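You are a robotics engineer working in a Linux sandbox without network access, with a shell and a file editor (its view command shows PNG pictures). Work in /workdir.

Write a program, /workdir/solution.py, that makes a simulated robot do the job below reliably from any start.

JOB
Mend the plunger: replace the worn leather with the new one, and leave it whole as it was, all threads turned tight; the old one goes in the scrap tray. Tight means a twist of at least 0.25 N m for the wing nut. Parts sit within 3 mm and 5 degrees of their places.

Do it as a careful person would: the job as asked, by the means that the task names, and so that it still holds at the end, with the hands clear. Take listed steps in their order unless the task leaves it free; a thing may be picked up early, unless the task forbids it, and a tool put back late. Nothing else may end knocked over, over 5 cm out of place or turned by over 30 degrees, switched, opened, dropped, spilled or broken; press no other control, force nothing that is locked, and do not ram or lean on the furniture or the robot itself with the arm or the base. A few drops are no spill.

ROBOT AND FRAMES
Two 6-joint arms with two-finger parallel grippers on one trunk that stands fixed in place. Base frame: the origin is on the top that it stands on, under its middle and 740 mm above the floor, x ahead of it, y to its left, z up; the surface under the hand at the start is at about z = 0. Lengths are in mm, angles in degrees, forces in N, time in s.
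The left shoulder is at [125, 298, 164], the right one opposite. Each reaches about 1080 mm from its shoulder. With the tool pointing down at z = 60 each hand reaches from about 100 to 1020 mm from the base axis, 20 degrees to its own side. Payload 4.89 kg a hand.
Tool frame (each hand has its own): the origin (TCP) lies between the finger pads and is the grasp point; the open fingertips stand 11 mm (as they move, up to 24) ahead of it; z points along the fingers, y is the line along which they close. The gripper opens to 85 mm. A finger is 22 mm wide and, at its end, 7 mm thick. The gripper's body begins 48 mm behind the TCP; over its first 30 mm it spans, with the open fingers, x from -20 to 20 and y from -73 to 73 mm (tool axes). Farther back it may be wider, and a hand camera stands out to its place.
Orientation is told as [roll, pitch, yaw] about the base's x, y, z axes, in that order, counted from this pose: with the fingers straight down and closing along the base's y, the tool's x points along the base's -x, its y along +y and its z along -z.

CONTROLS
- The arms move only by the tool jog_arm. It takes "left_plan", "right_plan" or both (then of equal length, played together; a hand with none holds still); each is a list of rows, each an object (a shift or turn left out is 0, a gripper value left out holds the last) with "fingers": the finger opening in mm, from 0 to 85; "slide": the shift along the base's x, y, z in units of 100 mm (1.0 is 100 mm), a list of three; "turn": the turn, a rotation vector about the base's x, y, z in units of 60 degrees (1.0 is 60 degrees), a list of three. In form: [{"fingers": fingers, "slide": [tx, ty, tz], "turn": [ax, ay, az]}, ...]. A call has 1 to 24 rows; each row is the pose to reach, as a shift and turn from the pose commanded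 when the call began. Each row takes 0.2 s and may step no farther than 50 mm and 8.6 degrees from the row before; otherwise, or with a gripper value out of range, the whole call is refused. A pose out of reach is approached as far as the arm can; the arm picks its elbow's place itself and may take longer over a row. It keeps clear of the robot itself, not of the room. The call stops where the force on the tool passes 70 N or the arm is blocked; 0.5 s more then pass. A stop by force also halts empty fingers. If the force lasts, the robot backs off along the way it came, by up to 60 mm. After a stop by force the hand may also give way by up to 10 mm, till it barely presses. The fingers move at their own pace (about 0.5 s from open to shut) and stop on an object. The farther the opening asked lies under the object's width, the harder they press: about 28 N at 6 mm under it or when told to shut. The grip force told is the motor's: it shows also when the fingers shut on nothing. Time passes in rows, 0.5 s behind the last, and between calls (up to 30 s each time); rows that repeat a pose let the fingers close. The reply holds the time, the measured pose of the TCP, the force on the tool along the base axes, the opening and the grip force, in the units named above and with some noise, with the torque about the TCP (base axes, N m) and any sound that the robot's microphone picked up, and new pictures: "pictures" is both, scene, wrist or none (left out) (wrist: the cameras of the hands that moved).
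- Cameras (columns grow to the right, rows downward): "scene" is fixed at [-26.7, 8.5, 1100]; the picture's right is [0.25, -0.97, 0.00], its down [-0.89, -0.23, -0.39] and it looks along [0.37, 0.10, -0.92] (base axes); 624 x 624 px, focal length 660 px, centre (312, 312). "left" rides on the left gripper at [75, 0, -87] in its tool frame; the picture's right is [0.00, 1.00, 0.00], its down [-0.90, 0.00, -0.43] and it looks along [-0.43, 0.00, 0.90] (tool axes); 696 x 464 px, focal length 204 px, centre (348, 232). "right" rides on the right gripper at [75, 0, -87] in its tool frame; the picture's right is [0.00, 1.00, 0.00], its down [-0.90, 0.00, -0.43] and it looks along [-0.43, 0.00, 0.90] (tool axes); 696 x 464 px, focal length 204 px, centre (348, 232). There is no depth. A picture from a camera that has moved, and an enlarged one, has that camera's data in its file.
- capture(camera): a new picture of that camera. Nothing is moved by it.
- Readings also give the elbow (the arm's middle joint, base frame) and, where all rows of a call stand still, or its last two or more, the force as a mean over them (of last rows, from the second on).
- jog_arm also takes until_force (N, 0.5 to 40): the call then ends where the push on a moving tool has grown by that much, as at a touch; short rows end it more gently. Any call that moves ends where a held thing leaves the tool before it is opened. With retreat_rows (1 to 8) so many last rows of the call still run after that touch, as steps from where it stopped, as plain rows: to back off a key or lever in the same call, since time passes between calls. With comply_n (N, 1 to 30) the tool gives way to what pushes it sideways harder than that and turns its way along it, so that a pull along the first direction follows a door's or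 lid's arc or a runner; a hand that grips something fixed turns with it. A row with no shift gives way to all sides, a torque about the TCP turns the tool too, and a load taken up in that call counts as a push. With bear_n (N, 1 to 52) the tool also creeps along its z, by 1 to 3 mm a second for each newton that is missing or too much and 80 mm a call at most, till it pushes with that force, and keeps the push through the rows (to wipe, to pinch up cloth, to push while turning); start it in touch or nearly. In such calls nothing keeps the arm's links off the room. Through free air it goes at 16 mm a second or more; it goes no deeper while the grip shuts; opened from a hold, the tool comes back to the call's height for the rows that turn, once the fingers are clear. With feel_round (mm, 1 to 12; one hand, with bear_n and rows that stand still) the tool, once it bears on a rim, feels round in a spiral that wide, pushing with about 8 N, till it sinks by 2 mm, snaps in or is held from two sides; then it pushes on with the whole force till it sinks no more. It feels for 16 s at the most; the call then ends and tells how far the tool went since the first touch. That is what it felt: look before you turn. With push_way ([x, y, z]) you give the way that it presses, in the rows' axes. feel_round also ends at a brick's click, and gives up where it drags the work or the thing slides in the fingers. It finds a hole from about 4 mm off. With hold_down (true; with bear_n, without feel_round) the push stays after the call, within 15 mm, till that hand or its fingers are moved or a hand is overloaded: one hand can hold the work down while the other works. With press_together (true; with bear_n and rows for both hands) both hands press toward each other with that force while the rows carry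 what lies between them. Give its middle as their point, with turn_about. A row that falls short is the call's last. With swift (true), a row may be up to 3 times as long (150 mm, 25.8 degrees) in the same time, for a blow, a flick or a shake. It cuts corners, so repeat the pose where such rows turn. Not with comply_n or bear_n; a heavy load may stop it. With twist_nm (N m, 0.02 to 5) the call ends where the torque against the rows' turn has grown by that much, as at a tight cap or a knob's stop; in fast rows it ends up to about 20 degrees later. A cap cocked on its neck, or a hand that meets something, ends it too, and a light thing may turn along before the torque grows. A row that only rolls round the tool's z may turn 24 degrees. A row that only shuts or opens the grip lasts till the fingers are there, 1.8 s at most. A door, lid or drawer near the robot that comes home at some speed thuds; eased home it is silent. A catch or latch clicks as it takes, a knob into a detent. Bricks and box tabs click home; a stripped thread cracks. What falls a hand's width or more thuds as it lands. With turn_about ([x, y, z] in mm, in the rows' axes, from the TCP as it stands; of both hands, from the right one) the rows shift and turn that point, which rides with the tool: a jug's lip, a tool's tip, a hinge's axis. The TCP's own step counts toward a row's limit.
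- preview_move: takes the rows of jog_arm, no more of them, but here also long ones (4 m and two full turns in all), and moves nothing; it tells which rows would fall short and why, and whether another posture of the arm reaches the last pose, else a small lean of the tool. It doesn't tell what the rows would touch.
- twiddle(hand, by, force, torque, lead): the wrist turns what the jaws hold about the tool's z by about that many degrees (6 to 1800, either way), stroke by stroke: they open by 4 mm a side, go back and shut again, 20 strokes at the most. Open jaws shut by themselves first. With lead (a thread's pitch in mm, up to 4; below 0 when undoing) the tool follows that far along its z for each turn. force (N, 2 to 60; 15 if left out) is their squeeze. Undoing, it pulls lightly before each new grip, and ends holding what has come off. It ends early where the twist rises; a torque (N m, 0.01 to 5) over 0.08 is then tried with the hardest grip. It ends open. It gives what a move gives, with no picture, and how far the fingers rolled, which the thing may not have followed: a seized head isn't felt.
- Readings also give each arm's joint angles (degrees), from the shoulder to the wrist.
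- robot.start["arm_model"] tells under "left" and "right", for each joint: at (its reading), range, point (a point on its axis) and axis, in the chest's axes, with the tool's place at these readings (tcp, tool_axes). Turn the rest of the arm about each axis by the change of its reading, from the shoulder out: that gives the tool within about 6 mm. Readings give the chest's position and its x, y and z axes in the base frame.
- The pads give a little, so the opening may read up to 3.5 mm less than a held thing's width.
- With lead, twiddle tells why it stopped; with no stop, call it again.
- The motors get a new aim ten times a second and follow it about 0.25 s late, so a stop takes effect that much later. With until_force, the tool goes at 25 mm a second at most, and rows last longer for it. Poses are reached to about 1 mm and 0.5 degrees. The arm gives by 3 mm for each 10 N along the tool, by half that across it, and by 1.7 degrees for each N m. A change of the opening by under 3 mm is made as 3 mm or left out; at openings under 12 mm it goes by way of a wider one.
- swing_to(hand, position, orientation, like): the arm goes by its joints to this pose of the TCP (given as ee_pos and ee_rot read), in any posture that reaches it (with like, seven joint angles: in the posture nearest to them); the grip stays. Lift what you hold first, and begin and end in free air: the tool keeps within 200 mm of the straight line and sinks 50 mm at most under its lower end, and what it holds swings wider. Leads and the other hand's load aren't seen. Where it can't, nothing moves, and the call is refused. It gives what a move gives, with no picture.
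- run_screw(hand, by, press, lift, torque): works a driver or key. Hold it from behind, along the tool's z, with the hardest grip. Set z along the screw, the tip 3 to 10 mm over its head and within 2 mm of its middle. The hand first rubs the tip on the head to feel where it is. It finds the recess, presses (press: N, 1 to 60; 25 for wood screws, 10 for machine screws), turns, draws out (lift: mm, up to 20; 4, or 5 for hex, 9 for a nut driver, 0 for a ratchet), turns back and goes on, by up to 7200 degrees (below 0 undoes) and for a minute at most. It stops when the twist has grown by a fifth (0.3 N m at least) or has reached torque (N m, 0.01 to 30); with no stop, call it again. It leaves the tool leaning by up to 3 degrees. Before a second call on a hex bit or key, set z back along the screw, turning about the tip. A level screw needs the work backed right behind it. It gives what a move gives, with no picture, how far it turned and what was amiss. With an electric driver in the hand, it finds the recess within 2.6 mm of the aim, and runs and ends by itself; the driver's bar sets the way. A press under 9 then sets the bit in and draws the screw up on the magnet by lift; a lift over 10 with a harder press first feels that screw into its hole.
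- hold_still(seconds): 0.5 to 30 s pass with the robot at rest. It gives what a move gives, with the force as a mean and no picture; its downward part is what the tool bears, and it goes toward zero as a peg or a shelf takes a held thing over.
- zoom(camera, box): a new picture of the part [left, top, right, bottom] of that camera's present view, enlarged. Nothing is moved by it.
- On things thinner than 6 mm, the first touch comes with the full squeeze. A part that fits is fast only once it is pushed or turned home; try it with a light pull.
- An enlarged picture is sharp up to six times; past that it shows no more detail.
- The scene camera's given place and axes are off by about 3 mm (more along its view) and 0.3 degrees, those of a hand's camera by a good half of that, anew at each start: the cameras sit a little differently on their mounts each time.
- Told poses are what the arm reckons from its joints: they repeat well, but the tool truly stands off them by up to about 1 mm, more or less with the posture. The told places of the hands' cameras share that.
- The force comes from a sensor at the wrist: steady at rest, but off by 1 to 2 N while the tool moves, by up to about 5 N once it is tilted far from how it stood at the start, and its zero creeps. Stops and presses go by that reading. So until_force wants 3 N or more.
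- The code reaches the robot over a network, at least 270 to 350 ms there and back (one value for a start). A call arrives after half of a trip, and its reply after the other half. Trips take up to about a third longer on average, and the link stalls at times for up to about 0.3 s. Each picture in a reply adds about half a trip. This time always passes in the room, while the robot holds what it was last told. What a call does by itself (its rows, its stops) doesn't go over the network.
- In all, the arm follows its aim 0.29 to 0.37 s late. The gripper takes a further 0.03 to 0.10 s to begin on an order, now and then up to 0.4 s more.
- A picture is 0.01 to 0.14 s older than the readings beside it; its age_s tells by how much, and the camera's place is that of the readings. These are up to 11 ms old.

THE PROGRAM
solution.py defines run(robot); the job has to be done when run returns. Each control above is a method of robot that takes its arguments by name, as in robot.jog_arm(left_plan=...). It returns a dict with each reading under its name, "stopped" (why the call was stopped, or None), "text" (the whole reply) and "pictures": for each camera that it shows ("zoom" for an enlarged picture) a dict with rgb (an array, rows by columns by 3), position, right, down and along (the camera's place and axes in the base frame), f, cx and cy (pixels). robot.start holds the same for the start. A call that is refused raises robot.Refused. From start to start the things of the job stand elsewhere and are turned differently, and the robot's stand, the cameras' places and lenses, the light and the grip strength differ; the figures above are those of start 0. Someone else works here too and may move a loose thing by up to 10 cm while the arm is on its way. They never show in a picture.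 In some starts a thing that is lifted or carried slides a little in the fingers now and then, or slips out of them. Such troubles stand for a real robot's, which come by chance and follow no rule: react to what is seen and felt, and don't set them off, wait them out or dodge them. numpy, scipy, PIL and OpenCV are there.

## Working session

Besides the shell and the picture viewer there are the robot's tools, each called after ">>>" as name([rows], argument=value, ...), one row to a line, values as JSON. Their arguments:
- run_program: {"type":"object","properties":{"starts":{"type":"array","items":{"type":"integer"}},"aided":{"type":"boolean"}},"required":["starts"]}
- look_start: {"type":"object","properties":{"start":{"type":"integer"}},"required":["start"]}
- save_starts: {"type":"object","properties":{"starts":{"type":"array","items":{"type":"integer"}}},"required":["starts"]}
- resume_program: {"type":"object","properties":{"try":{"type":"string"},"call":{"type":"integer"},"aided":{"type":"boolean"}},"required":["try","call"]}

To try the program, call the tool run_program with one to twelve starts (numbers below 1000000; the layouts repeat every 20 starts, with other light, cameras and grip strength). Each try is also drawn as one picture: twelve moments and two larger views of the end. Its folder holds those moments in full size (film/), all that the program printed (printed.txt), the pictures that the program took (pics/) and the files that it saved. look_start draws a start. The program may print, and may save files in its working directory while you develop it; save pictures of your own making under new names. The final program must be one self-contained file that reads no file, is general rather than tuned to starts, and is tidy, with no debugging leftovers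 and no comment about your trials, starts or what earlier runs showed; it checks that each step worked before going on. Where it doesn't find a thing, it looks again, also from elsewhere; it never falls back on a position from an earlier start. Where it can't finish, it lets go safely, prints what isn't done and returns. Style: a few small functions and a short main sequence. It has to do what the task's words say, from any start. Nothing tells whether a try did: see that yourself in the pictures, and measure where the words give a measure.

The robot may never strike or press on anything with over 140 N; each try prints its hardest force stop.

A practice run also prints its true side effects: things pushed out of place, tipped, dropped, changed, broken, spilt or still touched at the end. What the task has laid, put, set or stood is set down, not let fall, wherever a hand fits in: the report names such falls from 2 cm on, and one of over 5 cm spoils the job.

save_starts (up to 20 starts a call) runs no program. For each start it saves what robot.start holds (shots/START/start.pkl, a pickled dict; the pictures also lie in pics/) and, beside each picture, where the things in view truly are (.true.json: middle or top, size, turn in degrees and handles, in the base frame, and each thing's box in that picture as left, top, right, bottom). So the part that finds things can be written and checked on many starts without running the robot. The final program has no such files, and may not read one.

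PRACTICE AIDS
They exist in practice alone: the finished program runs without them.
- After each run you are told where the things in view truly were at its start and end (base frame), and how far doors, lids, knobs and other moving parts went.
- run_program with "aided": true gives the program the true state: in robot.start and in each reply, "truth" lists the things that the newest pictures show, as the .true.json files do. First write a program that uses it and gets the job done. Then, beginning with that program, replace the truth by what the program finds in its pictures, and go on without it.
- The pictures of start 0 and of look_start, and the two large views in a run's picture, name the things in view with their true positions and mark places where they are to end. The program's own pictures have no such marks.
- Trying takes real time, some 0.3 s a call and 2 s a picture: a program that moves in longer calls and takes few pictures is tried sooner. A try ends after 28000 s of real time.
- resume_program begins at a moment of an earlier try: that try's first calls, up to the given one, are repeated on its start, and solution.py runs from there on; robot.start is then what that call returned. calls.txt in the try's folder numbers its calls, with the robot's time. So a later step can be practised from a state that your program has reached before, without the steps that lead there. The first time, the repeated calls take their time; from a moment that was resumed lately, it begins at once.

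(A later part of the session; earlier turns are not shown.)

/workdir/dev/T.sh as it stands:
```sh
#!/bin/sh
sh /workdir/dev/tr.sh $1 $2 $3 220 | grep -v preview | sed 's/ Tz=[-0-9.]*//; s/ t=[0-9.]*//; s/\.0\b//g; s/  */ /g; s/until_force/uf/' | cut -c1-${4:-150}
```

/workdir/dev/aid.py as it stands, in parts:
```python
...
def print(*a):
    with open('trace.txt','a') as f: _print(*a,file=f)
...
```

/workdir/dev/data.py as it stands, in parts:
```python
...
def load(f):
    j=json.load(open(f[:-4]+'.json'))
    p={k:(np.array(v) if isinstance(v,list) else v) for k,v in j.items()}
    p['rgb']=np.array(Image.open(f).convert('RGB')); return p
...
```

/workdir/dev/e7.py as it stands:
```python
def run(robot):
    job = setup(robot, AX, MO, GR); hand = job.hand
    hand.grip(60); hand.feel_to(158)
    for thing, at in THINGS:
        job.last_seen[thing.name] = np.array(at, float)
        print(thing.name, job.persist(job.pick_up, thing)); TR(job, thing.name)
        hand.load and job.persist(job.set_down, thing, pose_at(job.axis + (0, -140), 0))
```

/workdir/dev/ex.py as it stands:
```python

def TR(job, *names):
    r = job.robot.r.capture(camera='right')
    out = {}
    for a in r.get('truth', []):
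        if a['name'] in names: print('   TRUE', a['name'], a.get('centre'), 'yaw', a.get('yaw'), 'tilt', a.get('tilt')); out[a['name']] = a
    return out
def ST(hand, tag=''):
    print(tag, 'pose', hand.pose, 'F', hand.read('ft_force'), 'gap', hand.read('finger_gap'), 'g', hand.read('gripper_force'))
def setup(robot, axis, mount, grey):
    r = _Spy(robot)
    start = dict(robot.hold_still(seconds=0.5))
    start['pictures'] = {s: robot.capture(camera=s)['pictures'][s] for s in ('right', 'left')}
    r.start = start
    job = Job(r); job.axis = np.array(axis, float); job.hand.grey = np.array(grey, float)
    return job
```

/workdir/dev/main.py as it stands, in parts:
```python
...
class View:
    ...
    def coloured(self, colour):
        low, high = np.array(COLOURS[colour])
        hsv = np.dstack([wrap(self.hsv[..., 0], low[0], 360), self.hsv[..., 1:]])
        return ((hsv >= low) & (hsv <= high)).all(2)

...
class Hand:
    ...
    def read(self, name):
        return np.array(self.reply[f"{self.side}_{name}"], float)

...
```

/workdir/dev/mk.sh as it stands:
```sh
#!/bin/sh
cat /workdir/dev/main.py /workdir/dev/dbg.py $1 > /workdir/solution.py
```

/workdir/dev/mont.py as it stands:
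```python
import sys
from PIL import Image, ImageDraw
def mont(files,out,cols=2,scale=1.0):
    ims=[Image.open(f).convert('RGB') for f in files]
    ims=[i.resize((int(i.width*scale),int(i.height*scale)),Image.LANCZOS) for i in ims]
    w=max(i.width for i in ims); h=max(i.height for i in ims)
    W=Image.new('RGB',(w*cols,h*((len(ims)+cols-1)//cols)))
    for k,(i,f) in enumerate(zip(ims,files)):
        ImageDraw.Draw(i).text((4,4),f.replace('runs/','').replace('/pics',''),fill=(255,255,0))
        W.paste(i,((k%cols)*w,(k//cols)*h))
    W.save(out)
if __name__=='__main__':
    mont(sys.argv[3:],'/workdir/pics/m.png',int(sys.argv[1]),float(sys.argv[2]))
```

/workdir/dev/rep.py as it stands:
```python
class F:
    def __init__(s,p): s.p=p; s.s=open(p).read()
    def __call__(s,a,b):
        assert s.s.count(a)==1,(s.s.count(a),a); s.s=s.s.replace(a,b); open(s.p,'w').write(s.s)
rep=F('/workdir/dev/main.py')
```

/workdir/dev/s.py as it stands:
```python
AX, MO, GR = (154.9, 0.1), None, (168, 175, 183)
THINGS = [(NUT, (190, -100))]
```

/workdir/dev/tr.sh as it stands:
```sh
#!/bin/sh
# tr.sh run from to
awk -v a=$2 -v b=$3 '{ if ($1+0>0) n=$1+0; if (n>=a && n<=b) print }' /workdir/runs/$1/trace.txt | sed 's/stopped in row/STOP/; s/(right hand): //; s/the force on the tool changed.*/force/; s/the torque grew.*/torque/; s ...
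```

```bash
cd /workdir; printf "AX, MO, GR = (154.9, 0.1), None, (168, 175, 183)\nTHINGS = [(NUT, (190, -100))]\n" > dev/s.py; sh dev/mk.sh "dev/ex.py dev/s.py dev/e7.py"
```

```text
(no output)
```

>>> resume_program(try="041_start73", call=103, aided=true)

```text
start 73: the program crashed; ended at 498 s after 111 calls; force stops 0; side effects: wp nut is still touched; picture: runs/050_start73/film.png
truly, at the start (base frame, mm): new leather middle [144.0, -223.0, 9.0], turned 84.0 degrees; follower plate middle [155.0, 0.0, 119.0], turned -90.0 degrees; wing nut middle [155.0, 0.0, 138.0], turned -90.0 degrees; worn leather middle [155.0, 0.0, 103.0], turned -90.0 degrees; scrap top [135.0, 240.0, 4.0], turned -90.0 degrees; leaflet middle [419.0, 124.0, 133.0], turned -71.0 degrees; grease tin middle [590.0, -480.0, 25.0], turned -90.0 degrees
truly, at the end (base frame, mm): new leather middle [144.0, -223.0, 9.0], turned 84.0 degrees; follower plate middle [155.0, 0.0, 119.0], turned -90.0 degrees; wing nut middle [363.0, -512.0, 76.0], turned 166.0 degrees; worn leather middle [155.0, 0.0, 103.0], turned -90.0 degrees; scrap top [135.0, 240.0, 4.0], turned -90.0 degrees; grease tin middle [590.0, -480.0, 25.0], turned -90.0 degrees
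16 wing nut gone; 86 a part slipped out of fingers; wing nut None
   TRUE wing nut [363.0, -512.0, 76.0] yaw 166.0 tilt 1
Traceback (most recent call last):
  File "solution.py", line 836, in run
    hand.load and job.persist(job.set_down, thing, pose_at(job.axis + (0, -140), 0))
                  ~~~~~~~~~~~^^^^^^^^^^^^^^^^^^^^^^^^^^^^^^^^^^^^^^^^^^^^^^^^^^^^^^^
  File "solution.py", line 807, in _persist
    _w('STEP', step.__name__, *[t.name for t in things], 'axis', s.axis, 'mount', s.hand.mount, 'grey', s.hand.grey)
                                ^^^^^^
AttributeError: 'numpy.ndarray' object has no attribute 'name'
```

```bash
cd /workdir; cp dev/main.py solution.py
```

```text
(no output)
```

```bash
cd /workdir; grep -v "preview\|fallen" runs/049_start60/trace.txt | grep -B5 "SETBACK" | sed 's/ t=[0-9.]*//; s/ Tz=[-0-9.]*//' | cut -c1-170; grep "'f': 54" runs/049_start60/trace.txt | tail -1 | cut -c1-170; cmp dev/main.py solution.py; awk 'length>120' solution.py; python3 -m pyflakes solution.py 2>&1 | head
```

```text
30 n=2  p=[243.2,271.5,59.2] r=[0.0,0.1,0.2] F=[0.0,-0.7,1.2] gap=72.3 g=0.0
31 n=2  p=[242.7,270.5,58.2] r=[0.0,0.1,-0.3] F=[0.5,0.0,1.2] gap=72.3 g=0.1
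32 n=9 {'until_force': 10} p=[242.7,270.3,37.6] r=[-0.3,0.1,-0.3] F=[0.8,0.0,4.0] gap=72.9 g=1.7 stopped in row 8 (right hand): the force on the tool changed by as much a
33 n=2 {'f': 54.0} p=[243.0,270.1,42.0] r=[-0.3,-0.1,-0.3] F=[0.2,-0.3,12.5] gap=54.9 g=2.2
34 n=11 {'until_force': 12} p=[242.9,269.4,86.6] r=[0.3,-0.1,-0.3] F=[0.3,-0.4,-1.1] gap=54.0 g=0.0
SETBACK the worn leather is not in the fingers
--
65 n=2  p=[245.5,277.7,59.8] r=[-0.2,0.0,-59.7] F=[0.5,0.1,0.8] gap=72.0 g=0.1
66 n=2  p=[245.7,278.8,58.9] r=[-0.2,0.0,-60.2] F=[0.3,0.1,0.7] gap=72.0 g=0.0
67 n=9 {'until_force': 10} p=[246.7,279.7,37.2] r=[0.7,0.0,-60.2] F=[0.2,-0.2,1.8] gap=72.0 g=0.2 stopped in row 9 (right hand): the force on the tool changed by as much 
68 n=2 {'f': 54.0} p=[246.6,279.9,40.0] r=[0.2,0.1,-60.2] F=[0.0,-1.4,7.4] gap=54.9 g=1.8
69 n=11 {'until_force': 12} p=[246.4,279.4,87.2] r=[0.4,0.1,-60.2] F=[0.1,-0.1,0.5] gap=54.0 g=0.1
SETBACK the worn leather is not in the fingers
--
99 n=2 {'f': 72.0} p=[246.6,279.7,62.7] r=[0.2,-0.1,120.2] F=[-0.1,-0.9,0.2] gap=72.0 g=0.1
100 n=2  p=[245.2,277.0,58.7] r=[0.2,-0.1,120.2] F=[-0.2,-0.6,0.8] gap=72.0 g=0.1
101 n=9 {'until_force': 10} p=[246.0,277.5,37.0] r=[-0.9,0.0,120.1] F=[-0.7,-2.0,2.2] gap=72.0 g=0.1 stopped in row 9 (right hand): the force on the tool changed by as mu
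102 n=2 {'f': 54.0} p=[246.1,278.0,37.8] r=[-0.5,-0.1,120.1] F=[-0.8,-1.0,3.8] gap=54.9 g=1.4
103 n=11 {'until_force': 12} p=[246.1,277.2,87.4] r=[-0.6,-0.1,120.1] F=[0.1,-0.8,0.5] gap=54.3 g=0.0
SETBACK the worn leather is not in the fingers
133 t=585.3 n=2 {'f': 54.0} p=[245.9,280.9,27.6] r=[0.1,0.2,-30.1] F=[0.7,-0.2,1.6] Tz=0.02 gap=56.1 g=4.6
        bare = np.any([self.coloured(floor) for floor in floors], 0) & (cv2.dilate(self.contrast, np.ones((3, 3))) < 0.2)
python3.13: No module named pyflakes
```

```bash
cd /workdir; python3 - <<'E'
import sys; sys.path.insert(0,'dev')
from rep import *
rep('''        bare = np.any([self.coloured(floor) for floor in floors], 0) & (cv2.dilate(self.contrast, np.ones((3, 3))) < 0.2)
''','''        plain = cv2.dilate(self.contrast, np.ones((3, 3))) < 0.2
        bare = plain & np.any([self.coloured(floor) for floor in floors], 0)
''')
E
cp dev/main.py solution.py; awk 'length>120' solution.py; python3 - <<'E'
import ast,re,collections
src=open('/workdir/solution.py').read(); t=ast.parse(src)
names=[n.name for n in ast.walk(t) if isinstance(n,(ast.FunctionDef,ast.ClassDef))]+[x.id for n in t.body if isinstance(n,ast.Assign) for x in ast.walk(n.targets[0]) if isinstance(x,ast.Name)]+[a.asname or a.name for n in t.body if isinstance(n,(ast.Import,ast.ImportFrom)) for a in n.names]
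print([n for n in names if len(re.findall(r'\b'+n+r'\b',src))<2])
exec(src,{})
E
grep -n "open(\|truth\|print" solution.py
```

```text
[]
765:            print(f"Stopped, as {trouble}. Not done: " + "; ".join(what for what, *_ in steps[done:]) + ".")
767:    print("The plunger is mended.")
```

>>> run_program(starts=[1000,1001,1002,1003,1004,1005,1006,1007,1008,1009])

```text
start 1000: the program ran to its end; ended at 1102 s after 523 calls; force stops 0; side effects: none; picture: runs/051_start1000/film.png
truly, at the start (base frame, mm): new leather middle [378.0, -57.0, 9.0], turned -79.0 degrees; follower plate middle [255.0, 50.0, 119.0], turned -90.0 degrees; wing nut middle [255.0, 50.0, 138.0], turned -90.0 degrees; worn leather middle [255.0, 50.0, 103.0], turned -90.0 degrees; scrap top [235.0, 290.0, 4.0], turned -90.0 degrees; leaflet middle [591.0, -67.0, 133.0], turned -85.0 degrees
truly, at the end (base frame, mm): new leather middle [255.0, 51.0, 103.0], turned -89.0 degrees; follower plate middle [255.0, 50.0, 119.0], turned -116.0 degrees; wing nut middle [255.0, 50.0, 139.0], turned 70.0 degrees; worn leather middle [234.0, 293.0, 13.0], turned -93.0 degrees; scrap top [235.0, 290.0, 4.0], turned -90.0 degrees; scrap tray middle [235.0, 290.0, 14.0], turned -90.0 degrees
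The plunger is mended.

start 1001: the program ran to its end; ended at 813 s after 391 calls; force stops 0; side effects: none; picture: runs/051_start1001/film.png
truly, at the start (base frame, mm): new leather middle [165.0, -63.0, 9.0], turned 172.0 degrees; follower plate middle [305.0, -50.0, 119.0], turned -90.0 degrees; wing nut middle [305.0, -50.0, 138.0], turned -90.0 degrees; worn leather middle [305.0, -50.0, 103.0], turned -90.0 degrees; scrap top [285.0, 190.0, 4.0], turned -90.0 degrees; leaflet middle [545.0, -35.0, 133.0], turned -102.0 degrees; scrap tray middle [285.0, 190.0, 14.0], turned -90.0 degrees
truly, at the end (base frame, mm): new leather middle [306.0, -50.0, 103.0], turned 172.0 degrees; follower plate middle [305.0, -50.0, 119.0], turned -90.0 degrees; wing nut middle [305.0, -50.0, 139.0], turned 49.0 degrees; worn leather middle [288.0, 193.0, 13.0], turned -90.0 degrees; scrap top [285.0, 190.0, 4.0], turned -90.0 degrees; scrap tray middle [285.0, 190.0, 14.0], turned -90.0 degrees; leaflet middle [545.0, -35.0, 133.0], turned -102.0 degrees
The plunger is mended.

start 1002: the program ran to its end; ended at 986 s after 481 calls; force stops 0; side effects: none; picture: runs/051_start1002/film.png
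truly, at the start (base frame, mm): new leather middle [321.0, -54.0, 9.0], turned 50.0 degrees; follower plate middle [205.0, 0.0, 119.0], turned -90.0 degrees; wing nut middle [205.0, 0.0, 138.0], turned -90.0 degrees; worn leather middle [205.0, 0.0, 103.0], turned -90.0 degrees; scrap top [185.0, 240.0, 4.0], turned -90.0 degrees; leaflet middle [540.0, -28.0, 133.0], turned -77.0 degrees
truly, at the end (base frame, mm): new leather middle [205.0, 0.0, 103.0], turned 50.0 degrees; follower plate middle [205.0, 1.0, 119.0], turned -93.0 degrees; wing nut middle [205.0, 0.0, 139.0], turned -109.0 degrees; worn leather middle [188.0, 242.0, 13.0], turned -98.0 degrees; scrap top [185.0, 240.0, 4.0], turned -90.0 degrees; scrap tray middle [185.0, 240.0, 14.0], turned -90.0 degrees
The plunger is mended.

start 1003: the program ran to its end; ended at 757 s after 360 calls; force stops 0; side effects: none; picture: runs/051_start1003/film.png
truly, at the start (base frame, mm): new leather middle [193.0, -94.0, 9.0], turned 21.0 degrees; follower plate middle [305.0, -100.0, 119.0], turned -90.0 degrees; wing nut middle [305.0, -100.0, 138.0], turned -90.0 degrees; worn leather middle [305.0, -100.0, 103.0], turned -90.0 degrees; scrap top [285.0, 140.0, 4.0], turned -90.0 degrees; leaflet middle [620.0, -103.0, 133.0], turned -107.0 degrees; scrap tray middle [285.0, 140.0, 14.0], turned -90.0 degrees
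truly, at the end (base frame, mm): new leather middle [304.0, -100.0, 103.0], turned 18.0 degrees; follower plate middle [306.0, -100.0, 119.0], turned -90.0 degrees; wing nut middle [305.0, -100.0, 139.0], turned 66.0 degrees; worn leather middle [283.0, 143.0, 13.0], turned -85.0 degrees; scrap top [285.0, 140.0, 4.0], turned -90.0 degrees; scrap tray middle [285.0, 140.0, 14.0], turned -90.0 degrees; leaflet middle [620.0, -103.0, 133.0], turned -107.0 degrees
The plunger is mended.

start 1004: the program ran to its end; ended at 805 s after 376 calls; force stops 0; side effects: none; picture: runs/051_start1004/film.png
truly, at the start (base frame, mm): new leather middle [154.0, -163.0, 9.0], turned 83.0 degrees; follower plate middle [305.0, -150.0, 119.0], turned -90.0 degrees; wing nut middle [305.0, -150.0, 138.0], turned -90.0 degrees; worn leather middle [305.0, -150.0, 103.0], turned -90.0 degrees; scrap top [285.0, 90.0, 4.0], turned -90.0 degrees; leaflet middle [557.0, -146.0, 133.0], turned -107.0 degrees; scrap tray middle [285.0, 90.0, 14.0], turned -90.0 degrees
truly, at the end (base frame, mm): new leather middle [305.0, -150.0, 103.0], turned 82.0 degrees; follower plate middle [305.0, -149.0, 119.0], turned -92.0 degrees; wing nut middle [305.0, -150.0, 139.0], turned 68.0 degrees; worn leather middle [284.0, 93.0, 13.0], turned -92.0 degrees; scrap top [285.0, 90.0, 4.0], turned -90.0 degrees; scrap tray middle [285.0, 90.0, 14.0], turned -90.0 degrees; leaflet middle [557.0, -146.0, 133.0], turned -107.0 degrees
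The plunger is mended.

start 1005: the program ran to its end; ended at 969 s after 459 calls; force stops 0; side effects: none; picture: runs/051_start1005/film.png
truly, at the start (base frame, mm): new leather middle [135.0, -258.0, 9.0], turned -35.0 degrees; follower plate middle [205.0, -100.0, 119.0], turned -90.0 degrees; wing nut middle [205.0, -100.0, 138.0], turned -90.0 degrees; worn leather middle [205.0, -100.0, 103.0], turned -90.0 degrees; scrap top [185.0, 140.0, 4.0], turned -90.0 degrees; leaflet middle [504.0, -230.0, 133.0], turned -100.0 degrees
truly, at the end (base frame, mm): new leather middle [205.0, -100.0, 103.0], turned -38.0 degrees; follower plate middle [206.0, -100.0, 119.0], turned -105.0 degrees; wing nut middle [205.0, -100.0, 139.0], turned 68.0 degrees; worn leather middle [188.0, 144.0, 13.0], turned -104.0 degrees; scrap top [185.0, 140.0, 4.0], turned -90.0 degrees; scrap tray middle [185.0, 140.0, 14.0], turned -90.0 degrees
The plunger is mended.

start 1006: the program ran to its end; ended at 1218 s after 698 calls; force stops 0; side effects: none; picture: runs/051_start1006/film.png
truly, at the start (base frame, mm): new leather middle [97.0, -191.0, 9.0], turned -126.0 degrees; follower plate middle [205.0, -100.0, 119.0], turned -90.0 degrees; wing nut middle [205.0, -100.0, 138.0], turned -90.0 degrees; worn leather middle [205.0, -100.0, 103.0], turned -90.0 degrees; scrap top [185.0, 140.0, 4.0], turned -90.0 degrees; leaflet middle [447.0, 11.0, 133.0], turned -98.0 degrees
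truly, at the end (base frame, mm): new leather middle [205.0, -100.0, 103.0], turned -124.0 degrees; follower plate middle [206.0, -100.0, 119.0], turned -91.0 degrees; wing nut middle [205.0, -100.0, 139.0], turned 51.0 degrees; worn leather middle [183.0, 143.0, 13.0], turned -90.0 degrees; scrap top [185.0, 140.0, 4.0], turned -90.0 degrees; leaflet middle [447.0, 11.0, 133.0], turned -98.0 degrees; scrap tray middle [185.0, 140.0, 14.0], turned -90.0 degrees
The plunger is mended.

start 1007: the program ran to its end; ended at 799 s after 396 calls; force stops 0; side effects: none; picture: runs/051_start1007/film.png
truly, at the start (base frame, mm): new leather middle [63.0, -152.0, 9.0], turned -51.0 degrees; follower plate middle [305.0, -100.0, 119.0], turned -90.0 degrees; wing nut middle [305.0, -100.0, 138.0], turned -90.0 degrees; worn leather middle [305.0, -100.0, 103.0], turned -90.0 degrees; scrap top [285.0, 140.0, 4.0], turned -90.0 degrees; leaflet middle [595.0, -107.0, 133.0], turned -74.0 degrees
truly, at the end (base frame, mm): new leather middle [304.0, -100.0, 103.0], turned -51.0 degrees; follower plate middle [305.0, -100.0, 119.0], turned -90.0 degrees; wing nut middle [305.0, -100.0, 139.0], turned 60.0 degrees; worn leather middle [288.0, 138.0, 13.0], turned -89.0 degrees; scrap top [285.0, 140.0, 4.0], turned -90.0 degrees; scrap tray middle [285.0, 140.0, 14.0], turned -90.0 degrees; leaflet middle [595.0, -107.0, 133.0], turned -74.0 degrees
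The plunger is mended.

start 1008: the program ran to its end; ended at 811 s after 399 calls; force stops 0; side effects: none; picture: runs/051_start1008/film.png
truly, at the start (base frame, mm): new leather middle [160.0, -139.0, 9.0], turned 8.0 degrees; follower plate middle [255.0, 50.0, 119.0], turned -90.0 degrees; wing nut middle [255.0, 50.0, 138.0], turned -90.0 degrees; worn leather middle [255.0, 50.0, 103.0], turned -90.0 degrees; scrap top [235.0, 290.0, 4.0], turned -90.0 degrees; leaflet middle [529.0, 56.0, 133.0], turned -102.0 degrees; scrap tray middle [235.0, 290.0, 14.0], turned -90.0 degrees
truly, at the end (base frame, mm): new leather middle [255.0, 51.0, 103.0], turned 9.0 degrees; follower plate middle [255.0, 51.0, 119.0], turned -90.0 degrees; wing nut middle [255.0, 50.0, 139.0], turned 59.0 degrees; worn leather middle [238.0, 293.0, 13.0], turned -90.0 degrees; scrap top [235.0, 290.0, 4.0], turned -90.0 degrees; scrap tray middle [235.0, 290.0, 14.0], turned -90.0 degrees; leaflet middle [529.0, 56.0, 133.0], turned -102.0 degrees
The plunger is mended.

start 1009: the program ran to its end; ended at 827 s after 383 calls; force stops 0; side effects: none; picture: runs/051_start1009/film.png
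truly, at the start (base frame, mm): new leather middle [291.0, -221.0, 9.0], turned -139.0 degrees; follower plate middle [255.0, -100.0, 119.0], turned -90.0 degrees; wing nut middle [255.0, -100.0, 138.0], turned -90.0 degrees; worn leather middle [255.0, -100.0, 103.0], turned -90.0 degrees; scrap top [235.0, 140.0, 4.0], turned -90.0 degrees; leaflet middle [587.0, -57.0, 133.0], turned -81.0 degrees
truly, at the end (base frame, mm): new leather middle [255.0, -100.0, 103.0], turned -139.0 degrees; follower plate middle [255.0, -99.0, 119.0], turned -90.0 degrees; wing nut middle [255.0, -100.0, 139.0], turned 41.0 degrees; worn leather middle [234.0, 143.0, 13.0], turned -90.0 degrees; scrap top [235.0, 140.0, 4.0], turned -90.0 degrees; scrap tray middle [235.0, 140.0, 14.0], turned -90.0 degrees; leaflet middle [587.0, -57.0, 133.0], turned -81.0 degrees
The plunger is mended.
```

```bash
cd /workdir; ls runs/051_start1006; head -3 runs/051_start1006/calls.txt; for d in runs/051_*; do echo $d $(awk '{print $4}' $d/calls.txt | sort | uniq -c | tr '\n' ' '); done; cat dev/tq.sh; sh dev/tq.sh runs/041_start6[0189] runs/041_start7[012] | cut -c1-200
```

```text
calls.txt
film
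film.png
pics
printed.txt
solution.py
1 4.7 s jog_arm
2 7.3 s jog_arm
3 9.8 s jog_arm
runs/051_start1000 403 jog_arm 12 preview_move 108 zoom
runs/051_start1001 314 jog_arm 6 preview_move 71 zoom
runs/051_start1002 384 jog_arm 10 preview_move 87 zoom
runs/051_start1003 292 jog_arm 5 preview_move 63 zoom
runs/051_start1004 305 jog_arm 6 preview_move 65 zoom
runs/051_start1005 359 jog_arm 20 preview_move 80 zoom
runs/051_start1006 450 jog_arm 82 preview_move 166 zoom
runs/051_start1007 318 jog_arm 6 preview_move 72 zoom
runs/051_start1008 326 jog_arm 5 preview_move 68 zoom
runs/051_start1009 310 jog_arm 7 preview_move 66 zoom
#!/bin/sh
for r in "$@"; do echo -n "$r: "; awk '/STEP tighten/{f=1} /STEP check/{f=0} f' $r/trace.txt | grep -o 'Tz=[-0-9.]*' | sed 's/Tz=//; s/0\././' | tail -n +5 | tail -22 | tr '\n' ' '; echo; done
runs/041_start60: .3 .2 .26 .35 .36 .38 .39 .36 .4 .37 .39 .33 .41 .47 .4 .41 .51 .38 .52 .51 .13 .02 
runs/041_start61: .4 .36 .21 .32 .41 .38 .44 .47 .39 .37 .46 .53 .44 .45 .46 .52 .48 .51 .56 .13 .05 .03 
runs/041_start68: .32 .22 .35 .33 .39 .38 .35 .32 .43 .47 .49 .44 .32 .51 .47 .46 .47 .49 .54 .59 .05 .0 
runs/041_start69: .3 .34 .16 .25 .19 .4 .36 .36 .32 .45 .42 .48 .47 .49 .48 .36 .55 .38 .53 .58 .09 -.02 
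runs/041_start70: .4 .45 .34 .49 .47 .4 .56 .31 .2 .35 .37 .42 .33 .38 .5 .36 .5 .42 .58 .54 .02 .0 
runs/041_start71: .3 .36 .6 .1 .16 .27 .29 .41 .17 .37 .48 .48 .52 .34 .49 .49 .58 .45 .6 .51 .1 .03 
runs/041_start72: .23 .28 .28 .42 .36 .49 .23 .3 .26 .43 .35 .29 .53 .44 .44 .43 .55 .42 .59 .5 .14 -.01 
```

View /workdir/runs/051_start1006/film.png

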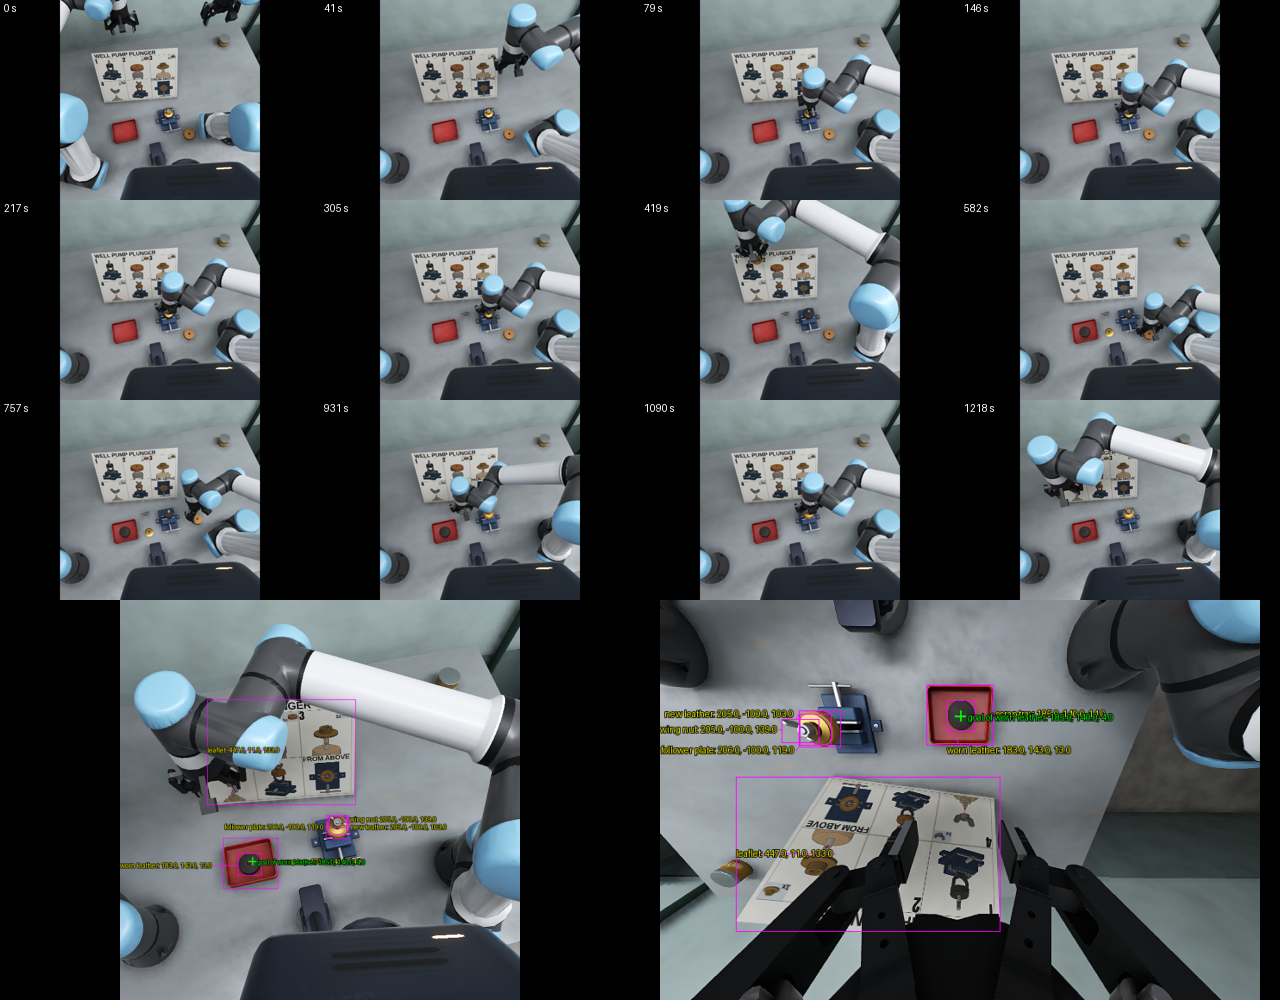

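```bash
cd /workdir; for s in 68 71 72; do awk '/STEP scrap/{f=1} /STEP put_on new/{f=0} f' runs/041_start$s/trace.txt | grep -v "fallen\|preview" | sed 's/ t=[0-9.]*//; s/ Tz=[-0-9.]*//' | cut -c1-140 | grep "SEE\|until_force.: 3" | tail -7; echo; done; sh dev/mk.sh
```

```text
154 pic24 SEE scrap tray [234.9 289.3   0.    0.    0. ] s=0.82 c=1.00 true [235.0, 290.0, 14.0] -90.0 tilt 0
157 pic25 SEE worn leather [254.2  48.9  93.5   0.    0. ] s=0.77 c=1.00 true [255.0, 49.0, 103.0] -90.0 tilt 0
158 pic26 SEE worn leather [254.2  48.9  93.5   0.    0. ] s=0.77 c=1.00 true [255.0, 49.0, 103.0] -90.0 tilt 0
166 pic27 SEE scrap tray [237.1 292.3   0.    0.    0. ] s=0.49 c=0.67 true [235.0, 290.0, 14.0] -90.0 tilt 0
168 n=13 {'until_force': 3} p=[237.0,292.4,37.3] r=[-0.1,0.1,0.0] F=[-0.2,-0.4,-0.2] gap=58.0 g=16.1
169 n=13 {'until_force': 3} p=[237.0,292.8,26.6] r=[-0.1,0.1,0.0] F=[0.0,0.3,0.5] gap=58.0 g=16.0 stopped in row 7 (right hand): the force o
172 pic28 SEE worn leather [236.4 292.3   4.    0.    0. ] s=1.03 c=1.00 true [237.0, 293.0, 13.0] -90.0 tilt 0

176 pic28 SEE scrap tray [284.7 139.5   0.    0.    0. ] s=0.82 c=1.00 true [285.0, 140.0, 14.0] -90.0 tilt 0
178 pic29 SEE scrap tray [284.3 140.4   0.    0.    0. ] s=0.80 c=1.00 true [285.0, 140.0, 14.0] -90.0 tilt 0
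182 pic30 SEE worn leather [ 305.4 -100.3  106.8    0.     0. ] s=0.27 c=0.50 true [294.0, 139.0, 13.0] -89.0 tilt 0
186 pic32 SEE worn leather [294.5 138.7   4.    0.    0. ] s=1.03 c=1.00 true [294.0, 139.0, 13.0] -89.0 tilt 0
188 pic33 SEE worn leather [293.9 139.3   4.    0.    0. ] s=0.79 c=1.00 true [294.0, 139.0, 13.0] -89.0 tilt 0
192 pic35 SEE scrap tray [284.7 140.    0.    0.    0. ] s=0.80 c=1.00 true [285.0, 140.0, 14.0] -90.0 tilt 0
194 pic36 SEE scrap tray [284.5 139.9   0.    0.    0. ] s=0.79 c=1.00 true [285.0, 140.0, 14.0] -90.0 tilt 0

183 pic34 SEE worn leather [299.9  79.    0.    0.    0. ] s=0.67 c=1.00 true [300.0, 77.0, 13.0] -94.0 tilt 9
185 pic35 SEE worn leather [299.3  78.3   0.    0.    0. ] s=0.78 c=1.00 true [300.0, 77.0, 13.0] -94.0 tilt 9
193 pic37 SEE worn leather [299.7  80.1   7.8   0.    0. ] s=0.68 c=1.00 true [300.0, 77.0, 13.0] -94.0 tilt 9
202 pic38 SEE scrap tray [287.9 243.    0.    0.    0. ] s=0.47 c=0.75 true [285.0, 240.0, 14.0] -90.0 tilt 0
204 n=13 {'until_force': 3} p=[288.2,243.4,37.8] r=[0.0,0.1,0.0] F=[0.0,-0.3,0.5] gap=56.1 g=5.3
205 n=13 {'until_force': 3} p=[288.3,243.4,31.1] r=[0.0,0.1,0.0] F=[-0.2,-0.5,0.4] gap=56.1 g=4.9 stopped in row 6 (right hand): the force o
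208 pic39 SEE worn leather [289.9 243.5   4.    0.    0. ] s=1.03 c=1.00 true [290.0, 244.0, 13.0] -4.0 tilt 0
```

>>> run_program(starts=[1006,1000], aided=true)

```text
start 1006: the program ran to its end; ended at 855 s after 425 calls; force stops 0; side effects: none; picture: runs/052_start1006/film.png
truly, at the start (base frame, mm): new leather middle [97.0, -191.0, 9.0], turned -126.0 degrees; follower plate middle [205.0, -100.0, 119.0], turned -90.0 degrees; wing nut middle [205.0, -100.0, 138.0], turned -90.0 degrees; worn leather middle [205.0, -100.0, 103.0], turned -90.0 degrees; scrap top [185.0, 140.0, 4.0], turned -90.0 degrees; leaflet middle [447.0, 11.0, 133.0], turned -98.0 degrees
truly, at the end (base frame, mm): new leather middle [205.0, -99.0, 103.0], turned -125.0 degrees; follower plate middle [204.0, -100.0, 119.0], turned -90.0 degrees; wing nut middle [205.0, -100.0, 139.0], turned 63.0 degrees; worn leather middle [187.0, 143.0, 13.0], turned -90.0 degrees; scrap top [185.0, 140.0, 4.0], turned -90.0 degrees; leaflet middle [447.0, 11.0, 133.0], turned -98.0 degrees; scrap tray middle [185.0, 140.0, 14.0], turned -90.0 degrees
195 something gave way or jammed between fingers; The plunger is mended.

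start 1000: the program ran to its end; ended at 929 s after 421 calls; force stops 0; side effects: none; picture: runs/052_start1000/film.png
truly, at the start (base frame, mm): new leather middle [378.0, -57.0, 9.0], turned -79.0 degrees; follower plate middle [255.0, 50.0, 119.0], turned -90.0 degrees; wing nut middle [255.0, 50.0, 138.0], turned -90.0 degrees; worn leather middle [255.0, 50.0, 103.0], turned -90.0 degrees; scrap top [235.0, 290.0, 4.0], turned -90.0 degrees; leaflet middle [591.0, -67.0, 133.0], turned -85.0 degrees
truly, at the end (base frame, mm): new leather middle [255.0, 51.0, 103.0], turned -80.0 degrees; follower plate middle [255.0, 51.0, 119.0], turned -90.0 degrees; wing nut middle [255.0, 50.0, 139.0], turned 45.0 degrees; worn leather middle [237.0, 293.0, 13.0], turned -90.0 degrees; scrap top [235.0, 290.0, 4.0], turned -90.0 degrees; scrap tray middle [235.0, 290.0, 14.0], turned -90.0 degrees
261 wing nut is not in fingers as it should be; The plunger is mended.
```

```bash
cd /workdir; cp dev/main.py solution.py
```

```text
(no output)
```

```bash
cd /workdir; sh dev/T.sh 052_start1006 184 197 200 | grep -v fallen | tail -9; grep -c preview runs/052_start1006/trace.txt; echo; sh dev/T.sh 052_start1000 248 262 170 | grep -v fallen | tail -12; python3 - <<'E'
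import glob,json
fs=sorted(glob.glob('runs/051_start1006/pics/*zoom*.json'),key=lambda f:int(f.split('/')[-1].split('_')[0]))
last=None
for i,f in enumerate(fs):
    j=json.load(open(f)); p=tuple(round(x) for x in j['position'])
    if p!=last: print(f"{i}:{p[0]},{p[1]},{p[2]}",end=' ')
    last=p
E
```

```text
190 pic30 SEE new leather [ 96.8 -190.9 -0.7 0. 0. ] s=1.09 c=1.00 true [97, -191, 9] -126 tilt 0
191 n=2 {'f': 74} p=[99.7,-192,65.8] r=[0.1,15.1,0.3] F=[0.1,1.6,0.7] gap=75.2 g=0.1
192 n=2 p=[101,-192.2,58.3] r=[0.1,15.1,0.3] F=[0.1,1.4,-0.1] gap=75.2 g=0.1
193 n=2 p=[100.3,-190.1,57.5] r=[0.1,15.1,-0.2] F=[0,2.3,0.2] gap=75.2 g=0
194 n=9 {'uf': 10} p=[100.5,-190.4,25.1] r=[0.1,15.1,-0.2] F=[-0.1,1.4,0.2] gap=75.2 g=0.1
195 n=2 {'f': 52} p=[100.6,-190.4,25.1] r=[0.1,15.1,-0.2] F=[0,1,0.5] gap=54 g=9.6 STOP 2 the held thing left the tool; 
SETBACK something gave way or jammed between the fingers
196 n=2 {'f': 68} p=[100.7,-190.4,25.2] r=[0,15.1,-0.2] F=[0.1,1.1,0.1] gap=68 g=0.1
197 n=17 {'uf': 12} p=[100.2,-190.3,108.5] r=[0,15.1,-0.2] F=[0.9,1.8,-0.7] gap=68 g=0.1
22

252 pic48 SEE wing nut [274.2 -84.3 0.8 -0.9 0. ] s=0.69 c=1.00 true [275, -85, 12] -91 tilt 0
253 n=2 {'f': 60} p=[275.1,-83.7,71.4] r=[0,0.1,-1] F=[-0.1,-0.3,0.5] gap=60.3 g=0.1
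254 n=2 p=[274.5,-84.6,63.3] r=[0,0.1,-1] F=[0.1,0.1,0.4] gap=60.3 g=0.1
255 n=9 {'uf': 10} p=[274.7,-84.5,31] r=[0,0.1,-1] F=[0.2,-0.1,0.6] gap=60.3 g=0
256 n=2 {'f': 38} p=[274.6,-84.5,31.2] r=[0,0.1,-1] F=[0.1,-0.5,0.4] gap=46.7 g=25.3
257 n=14 {'uf': 12} p=[274.3,-84.4,94.6] r=[0,0.1,-1] F=[0.1,-0.3,-0.2] gap=46.7 g=25
258 n=5 p=[274.4,-84.7,189.3] r=[0,0.1,-1] F=[-0.3,-0.2,-0.5] gap=46.7 g=25.7
259 n=5 p=[254.3,50.1,188.8] r=[0,0.1,-1] F=[0,-0.8,0.1] gap=46.7 g=25.1
260 n=11 p=[254.9,50,189.5] r=[-0.1,0.1,179.7] F=[-0.3,-0.4,0.2] gap=46.4 g=25.3
261 pic49 SEE wing nut HELD [254.1 49.7 158.5 180. -3.5] s=0.48 c=1.00 true [255, 49, 171] 90 tilt 4
SETBACK the wing nut is not in the fingers as it should be
262 n=8 p=[255,50,341] r=[-0.1,0.1,179.6] F=[-0.1,-0.1,-0.5] gap=46.4 g=25.2
0:229,-48,428 2:205,-99,427 3:280,-100,276 4:130,-100,275 5:224,-199,427 6:224,26,427 7:129,-99,276 9:129,-99,275 10:190,17,177 11:224,-199,428 12:130,-100,275 14:129,-99,236 15:224,-199,426 17:129,-98,275 18:204,-149,427 19:230,-49,426 20:230,-199,427 21:164,-48,427 22:354,-49,427 29:164,-198,427 30:354,-199,426 37:229,241,426 38:164,241,426 39:354,241,426 46:264,-8,426 47:289,91,426 48:289,-198,426 49:164,92,426 50:354,91,426 57:164,-200,427 58:355,-200,428 65:290,241,427 66:165,240,427 67:354,240,427 74:224,-199,428 75:224,26,427 76:79,17,177 77:224,-198,428 78:224,26,428 79:129,-99,276 80:165,-34,427 82:165,16,428 83:229,-50,428 85:185,136,428 86:129,-98,276 87:118,142,180 88:107,145,181 89:130,-99,276 91:230,-49,428 93:165,-189,428 95:49,-190,170 96:129,-99,275 98:164,-199,427 100:164,-190,427 102:55,-213,170 103:129,-98,276 104:129,-99,276 105:163,-199,427 107:164,-190,427 109:72,-229,170 110:129,-100,275 112:164,-198,427 114:164,-190,427 116:95,-236,170 117:129,-99,275 119:164,-199,427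 121:166,-199,427 123:144,-269,177 124:129,-99,275 126:166,-199,427 128:164,-199,427 130:152,-278,177 131:191,-121,294 132:192,-121,285 133:128,-99,275 136:164,-33,427 138:165,17,428 140:78,17,157 141:130,-98,274 142:129,-98,263 143:129,-98,275 146:264,-34,427 148:263,15,427 150:188,14,158 151:280,-99,277 152:281,-99,266 153:129,-99,275 155:130,-99,275 157:129,-98,275 160:182,95,427 161:182,94,427 162:182,145,426 163:182,95,427 165:183,141,427 
```

```bash
cd /workdir; python3 - <<'E'
import glob,json
fs=sorted(glob.glob('runs/051_start1006/pics/*zoom*.png'),key=lambda f:int(f.split('/')[-1].split('_')[0]))
open('/tmp/l','w').write(' '.join(fs[i] for i in (11,14,15,16,17,20,74,76,95,102,116,130)))
L=[l.split() for l in open('runs/051_start1006/calls.txt')]
z=-1;out=[]
for l in L:
    if l[3]=='zoom': z+=1
    if 10<=z<=17 or 93<=z<=102: out.append(f"Z{z}" if l[3]=='zoom' else 'p' if l[3][0]=='p' else l[1])
print(' '.join(out))
E
python3 dev/mont.py 4 0.45 $(cat /tmp/l)
```

```text
Z10 286.9 289.3 290.8 Z11 p 293.6 296.4 297.8 Z12 Z13 300.4 301.8 304.6 306.1 307.9 Z14 311.2 312.6 314.6 316.0 318.6 322.2 324.5 328.3 330.1 Z15 p 332.7 334.1 338.1 339.4 343.0 345.2 346.5 350.3 352.1 Z16 p 354.8 357.6 359.0 Z17 362.1 363.5 365.2 Z93 560.5 Z94 p p p p p p p p 565.5 568.3 571.9 575.3 Z95 577.4 578.7 581.5 583.7 585.3 589.7 594.1 596.0 Z96 Z97 599.7 601.7 Z98 Z99 604.2 Z100 606.4 Z101 p p p p p p p p 611.6 614.4 618.0 621.3 Z102 623.4 624.7 627.5 629.6 631.2 635.5 639.9 642.1
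```

View /workdir/pics/m.png

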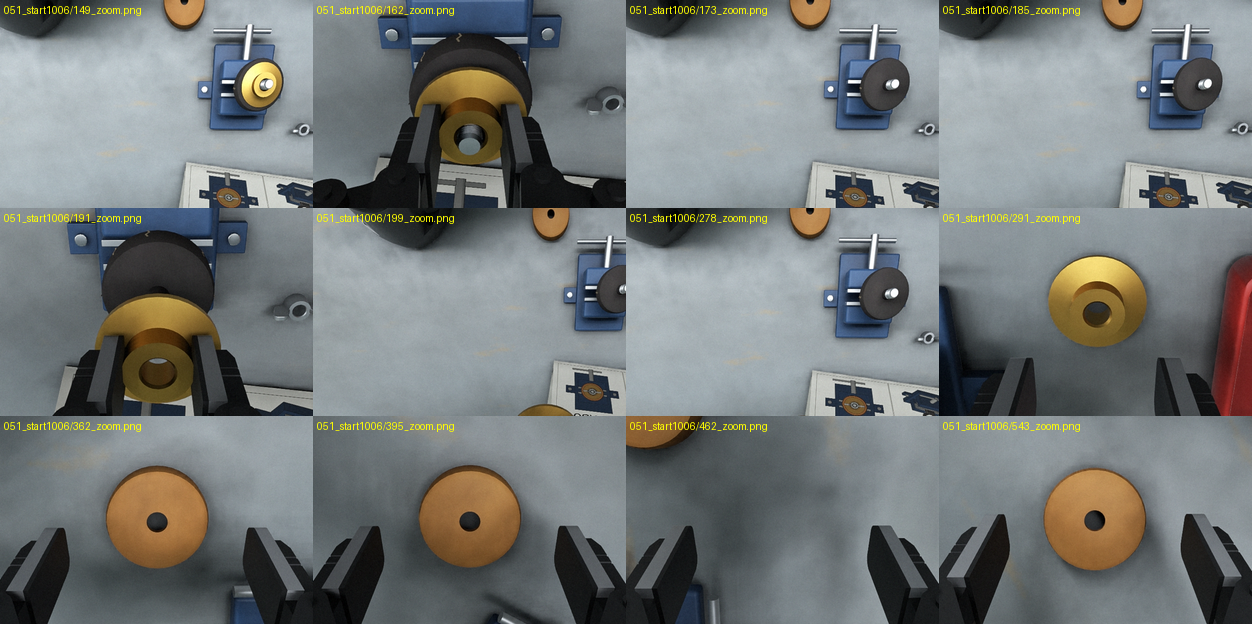

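```bash
cd /workdir; grep -h "out of reach\|keeps clear\|blocked" runs/041_start*/trace.txt runs/052*/trace.txt | sed 's/ t=[0-9.]*//; s/ Tz=[-0-9.]*//; s/ F=[^ ]*//; s/ gap=.* g=[0-9.]*//' | cut -c1-200 | awk 'NR%6==1' | head -14; awk '/STEP lay_aside follower/{f=1} /STEP scrap/{f=0} f' runs/052_start1006/trace.txt | grep -v fallen | sed 's/ t=[0-9.]*//; s/ Tz=[-0-9.]*//; s/ F=[^ ]*//' | cut -c1-130 | tail -12; grep -n "" runs/051_start1006/calls.txt | sed -n '163,175p' | tr '\n' ' '
```

```text
126 n=2 {'f': 15.0} p=[204.7,-99.7,140.6] r=[0.1,0.1,-0.2] gap=24.8 g=37.8
127 n=4  p=[204.7,-100.1,148.8] r=[0.1,0.1,-0.2] gap=24.8 g=37.8
128 pic16 SEE worn leather [204.6 -99.7  94.8   0.    0. ] s=0.34 c=0.75 true [205.0, -100.0, 103.0] -90.0 tilt 0
129 n=9 {'until_force': 12} p=[204.3,-99.7,187.5] r=[0.1,0.1,-0.2] gap=24.8 g=37.1
130 n=2  p=[204.3,-99.7,187.5] r=[0.1,0.1,-0.2] gap=24.8 g=37.5
131 n=5  p=[154.2,15.5,187.1] r=[0.1,0.1,-0.2] gap=24.8 g=37.7
132 n=8  p=[154.5,15.2,65.6] r=[0.1,0.1,-0.2] gap=24.8 g=37.9
133 n=13 {'until_force': 3} p=[154.9,15.7,39.5] r=[0.1,0.1,-0.2] gap=24.8 g=37.7
134 n=13 {'until_force': 3} p=[154.9,15.5,29.2] r=[0.0,0.1,-0.2] gap=24.8 g=37.7 stopped in row 7 (right hand): the force on the t
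135 n=2 {'f': 40.0} p=[154.9,15.5,29.2] r=[0.0,0.1,-0.2] gap=40.0 g=0.1
136 n=6  p=[154.6,15.0,90.2] r=[0.1,0.1,-0.2] gap=40.0 g=0.0
137 pic17 SEE follower plate [154.6  15.6   0.    0.    0. ] s=0.87 c=1.00 true [155.0, 16.0, 8.0] -90.0 tilt 0
163:163 370.1 s jog_arm 164:164 370.4 s zoom 165:165 372.9 s jog_arm 166:166 373.1 s zoom 167:167 375.6 s jog_arm 168:168 377.0 s jog_arm 169:169 377.3 s zoom 170:170 377.9 s zoom 171:171 378.5 s zoom 172:172 379.0 s zoom 173:173 379.6 s zoom 174:174 380.2 s zoom 175:175 380.7 s zoom 
```

```bash
cd /workdir; grep -n " 31[1-9]\.[0-9] s\| 32[0-9]\.[0-9] s" runs/051_start1006/calls.txt | tr '\n' ' '; cat > solution.py <<'E'
def run(robot):
    print(robot.start['text'][:900])
E
```

```text
131:131 311.2 s jog_arm 132:132 312.6 s jog_arm 133:133 314.6 s jog_arm 134:134 316.0 s jog_arm 135:135 318.6 s jog_arm 136:136 322.2 s jog_arm 137:137 324.5 s jog_arm 138:138 328.3 s jog_arm 
```

>>> resume_program(try="051_start1006", call=136)

```text
start 1006: the program ran to its end; ended at 322 s after 0 calls; force stops 0; side effects: wp plate is still touched; picture: runs/053_start1006/film.png
truly, at the start (base frame, mm): new leather middle [97.0, -191.0, 9.0], turned -126.0 degrees; follower plate middle [205.0, -100.0, 119.0], turned -90.0 degrees; wing nut middle [205.0, -100.0, 138.0], turned -90.0 degrees; worn leather middle [205.0, -100.0, 103.0], turned -90.0 degrees; scrap top [185.0, 140.0, 4.0], turned -90.0 degrees; leaflet middle [447.0, 11.0, 133.0], turned -98.0 degrees
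truly, at the end (base frame, mm): new leather middle [97.0, -191.0, 9.0], turned -126.0 degrees; follower plate middle [225.0, -236.0, 19.0], turned -89.0 degrees; wing nut middle [265.0, 15.0, 12.0], turned -88.0 degrees; worn leather middle [205.0, -100.0, 103.0], turned -90.0 degrees; scrap top [185.0, 140.0, 4.0], turned -90.0 degrees; leaflet middle [447.0, 11.0, 133.0], turned -98.0 degrees; scrap tray middle [185.0, 140.0, 14.0], turned -90.0 degrees
time: 322.2
left_ee_pos: [-97.2, 809.0, 450.3]
left_ee_rot: [0.0, 0.1, 100.1]
left_ft_force: [-0.5, -0.3, 0.0]
left_torque: [0.05, -0.08, 0.0]
left_finger_gap: 85.2
left_gripper_force: 0.0
left_joint angles: [-130.6, -10.5, 0.0, 84.1, 73.4, 90.0, -30.6]
left_elbow: [115.9, 366.1, 582.0]
right_ee_pos: [225.2, -235.5, 40.0]
right_ee_rot: [-0.2, 0.1, 0.2]
right_ft_force: [-0.6, 0.8, -0.4]
right_torque: [-0.09, -0.09, 0.04]
right_finger_gap: 24.8
right_gripper_force: 38.1
right_joint angles: [15.6, -24.6, 0.0, 157.7, 133.1, 90.1, 15.3]
right_elbow: [-112.0, -461.2, 551.1]
right joints allow a turn about the tool's z of: [160.0, -190.0]
chest position: [-0.0, -0.0, 163.9]
chest axes: [[1.0, 0.0, 0.0], [0.0, 1.0, 0.0], [0.0, 0.0, 1.0]]
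```

```bash
cd /workdir; cp dev/main.py solution.py; head -c 700 runs/053_start1006/printed.txt
```

```text
time: 322.2
left_ee_pos: [-97.2, 809.0, 450.3]
left_ee_rot: [0.0, 0.1, 100.1]
left_ft_force: [-0.5, -0.3, 0.0]
left_torque: [0.05, -0.08, 0.0]
left_finger_gap: 85.2
left_gripper_force: 0.0
left_joint angles: [-130.6, -10.5, 0.0, 84.1, 73.4, 90.0, -30.6]
left_elbow: [115.9, 366.1, 582.0]
right_ee_pos: [225.2, -235.5, 40.0]
right_ee_rot: [-0.2, 0.1, 0.2]
right_ft_force: [-0.6, 0.8, -0.4]
right_torque: [-0.09, -0.09, 0.04]
right_finger_gap: 24.8
right_gripper_force: 38.1
right_joint angles: [15.6, -24.6, 0.0, 157.7, 133.1, 90.1, 15.3]
right_elbow: [-112.0, -461.2, 551.1]
right joints allow a turn about the tool's z of: [160.0, -190.0]
chest position: [-0.0, -0.0, 163.9]
chest axes: [[1.0, 0.0, 
```

```bash
cd /workdir; cat > solution.py <<'E'
def run(robot):
    for dz in (-10,-20,-30,-40): print(dz, robot.preview_move(right_plan=[{'slide':[0,0,1.5]},{'slide':[0,0,dz/100]}])['text'][:200].replace('\n',' '))
    r=robot.jog_arm(right_plan=[{'slide':[0,0,-0.02*k]} for k in range(1,14)],until_force=3)
    print(r['right_ee_pos'], r['stopped'], [l for l in r['text'].split('\n') if 'reach' in l])
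E
```

```text
(no output)
```

>>> resume_program(try="051_start1006", call=136)

```text
start 1006: the program ran to its end; ended at 326 s after 5 calls; force stops 0; side effects: wp plate is still touched; picture: runs/054_start1006/film.png
truly, at the start (base frame, mm): new leather middle [97.0, -191.0, 9.0], turned -126.0 degrees; follower plate middle [205.0, -100.0, 119.0], turned -90.0 degrees; wing nut middle [205.0, -100.0, 138.0], turned -90.0 degrees; worn leather middle [205.0, -100.0, 103.0], turned -90.0 degrees; scrap top [185.0, 140.0, 4.0], turned -90.0 degrees; leaflet middle [447.0, 11.0, 133.0], turned -98.0 degrees
truly, at the end (base frame, mm): new leather middle [97.0, -191.0, 9.0], turned -126.0 degrees; follower plate middle [225.0, -235.0, 9.0], turned -89.0 degrees; wing nut middle [265.0, 15.0, 12.0], turned -88.0 degrees; worn leather middle [205.0, -100.0, 103.0], turned -90.0 degrees; scrap top [185.0, 140.0, 4.0], turned -90.0 degrees; leaflet middle [447.0, 11.0, 133.0], turned -98.0 degrees; scrap tray middle [185.0, 140.0, 14.0], turned -90.0 degrees
-10 every row is in reach
-20 right hand would fall short: row 2 (row 2: the arm would meet the robot's body; short by 11.0 mm and 0.0 degrees; no clear posture reaches the last pose from here; it does with the tool turned by [-15
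-30 right hand would fall short: row 2 (row 2: the arm would meet the robot's body; short by 20.0 mm and 0.0 degrees; no clear posture reaches the last pose from here; it does with the tool turned by [-15
-40 right hand would fall short: row 2 (row 2: the arm would meet the robot's body; short by 30.0 mm and 0.0 degrees; no clear posture reaches the last pose from here; it does with the tool turned by [-15
[224.7, -235.2, 30.0] None ["right hand out of reach, approached as far as the arm can: row 7 (row 7: the arm would meet the robot's body; short by 4.0 mm and 0.0 degrees)"]
```

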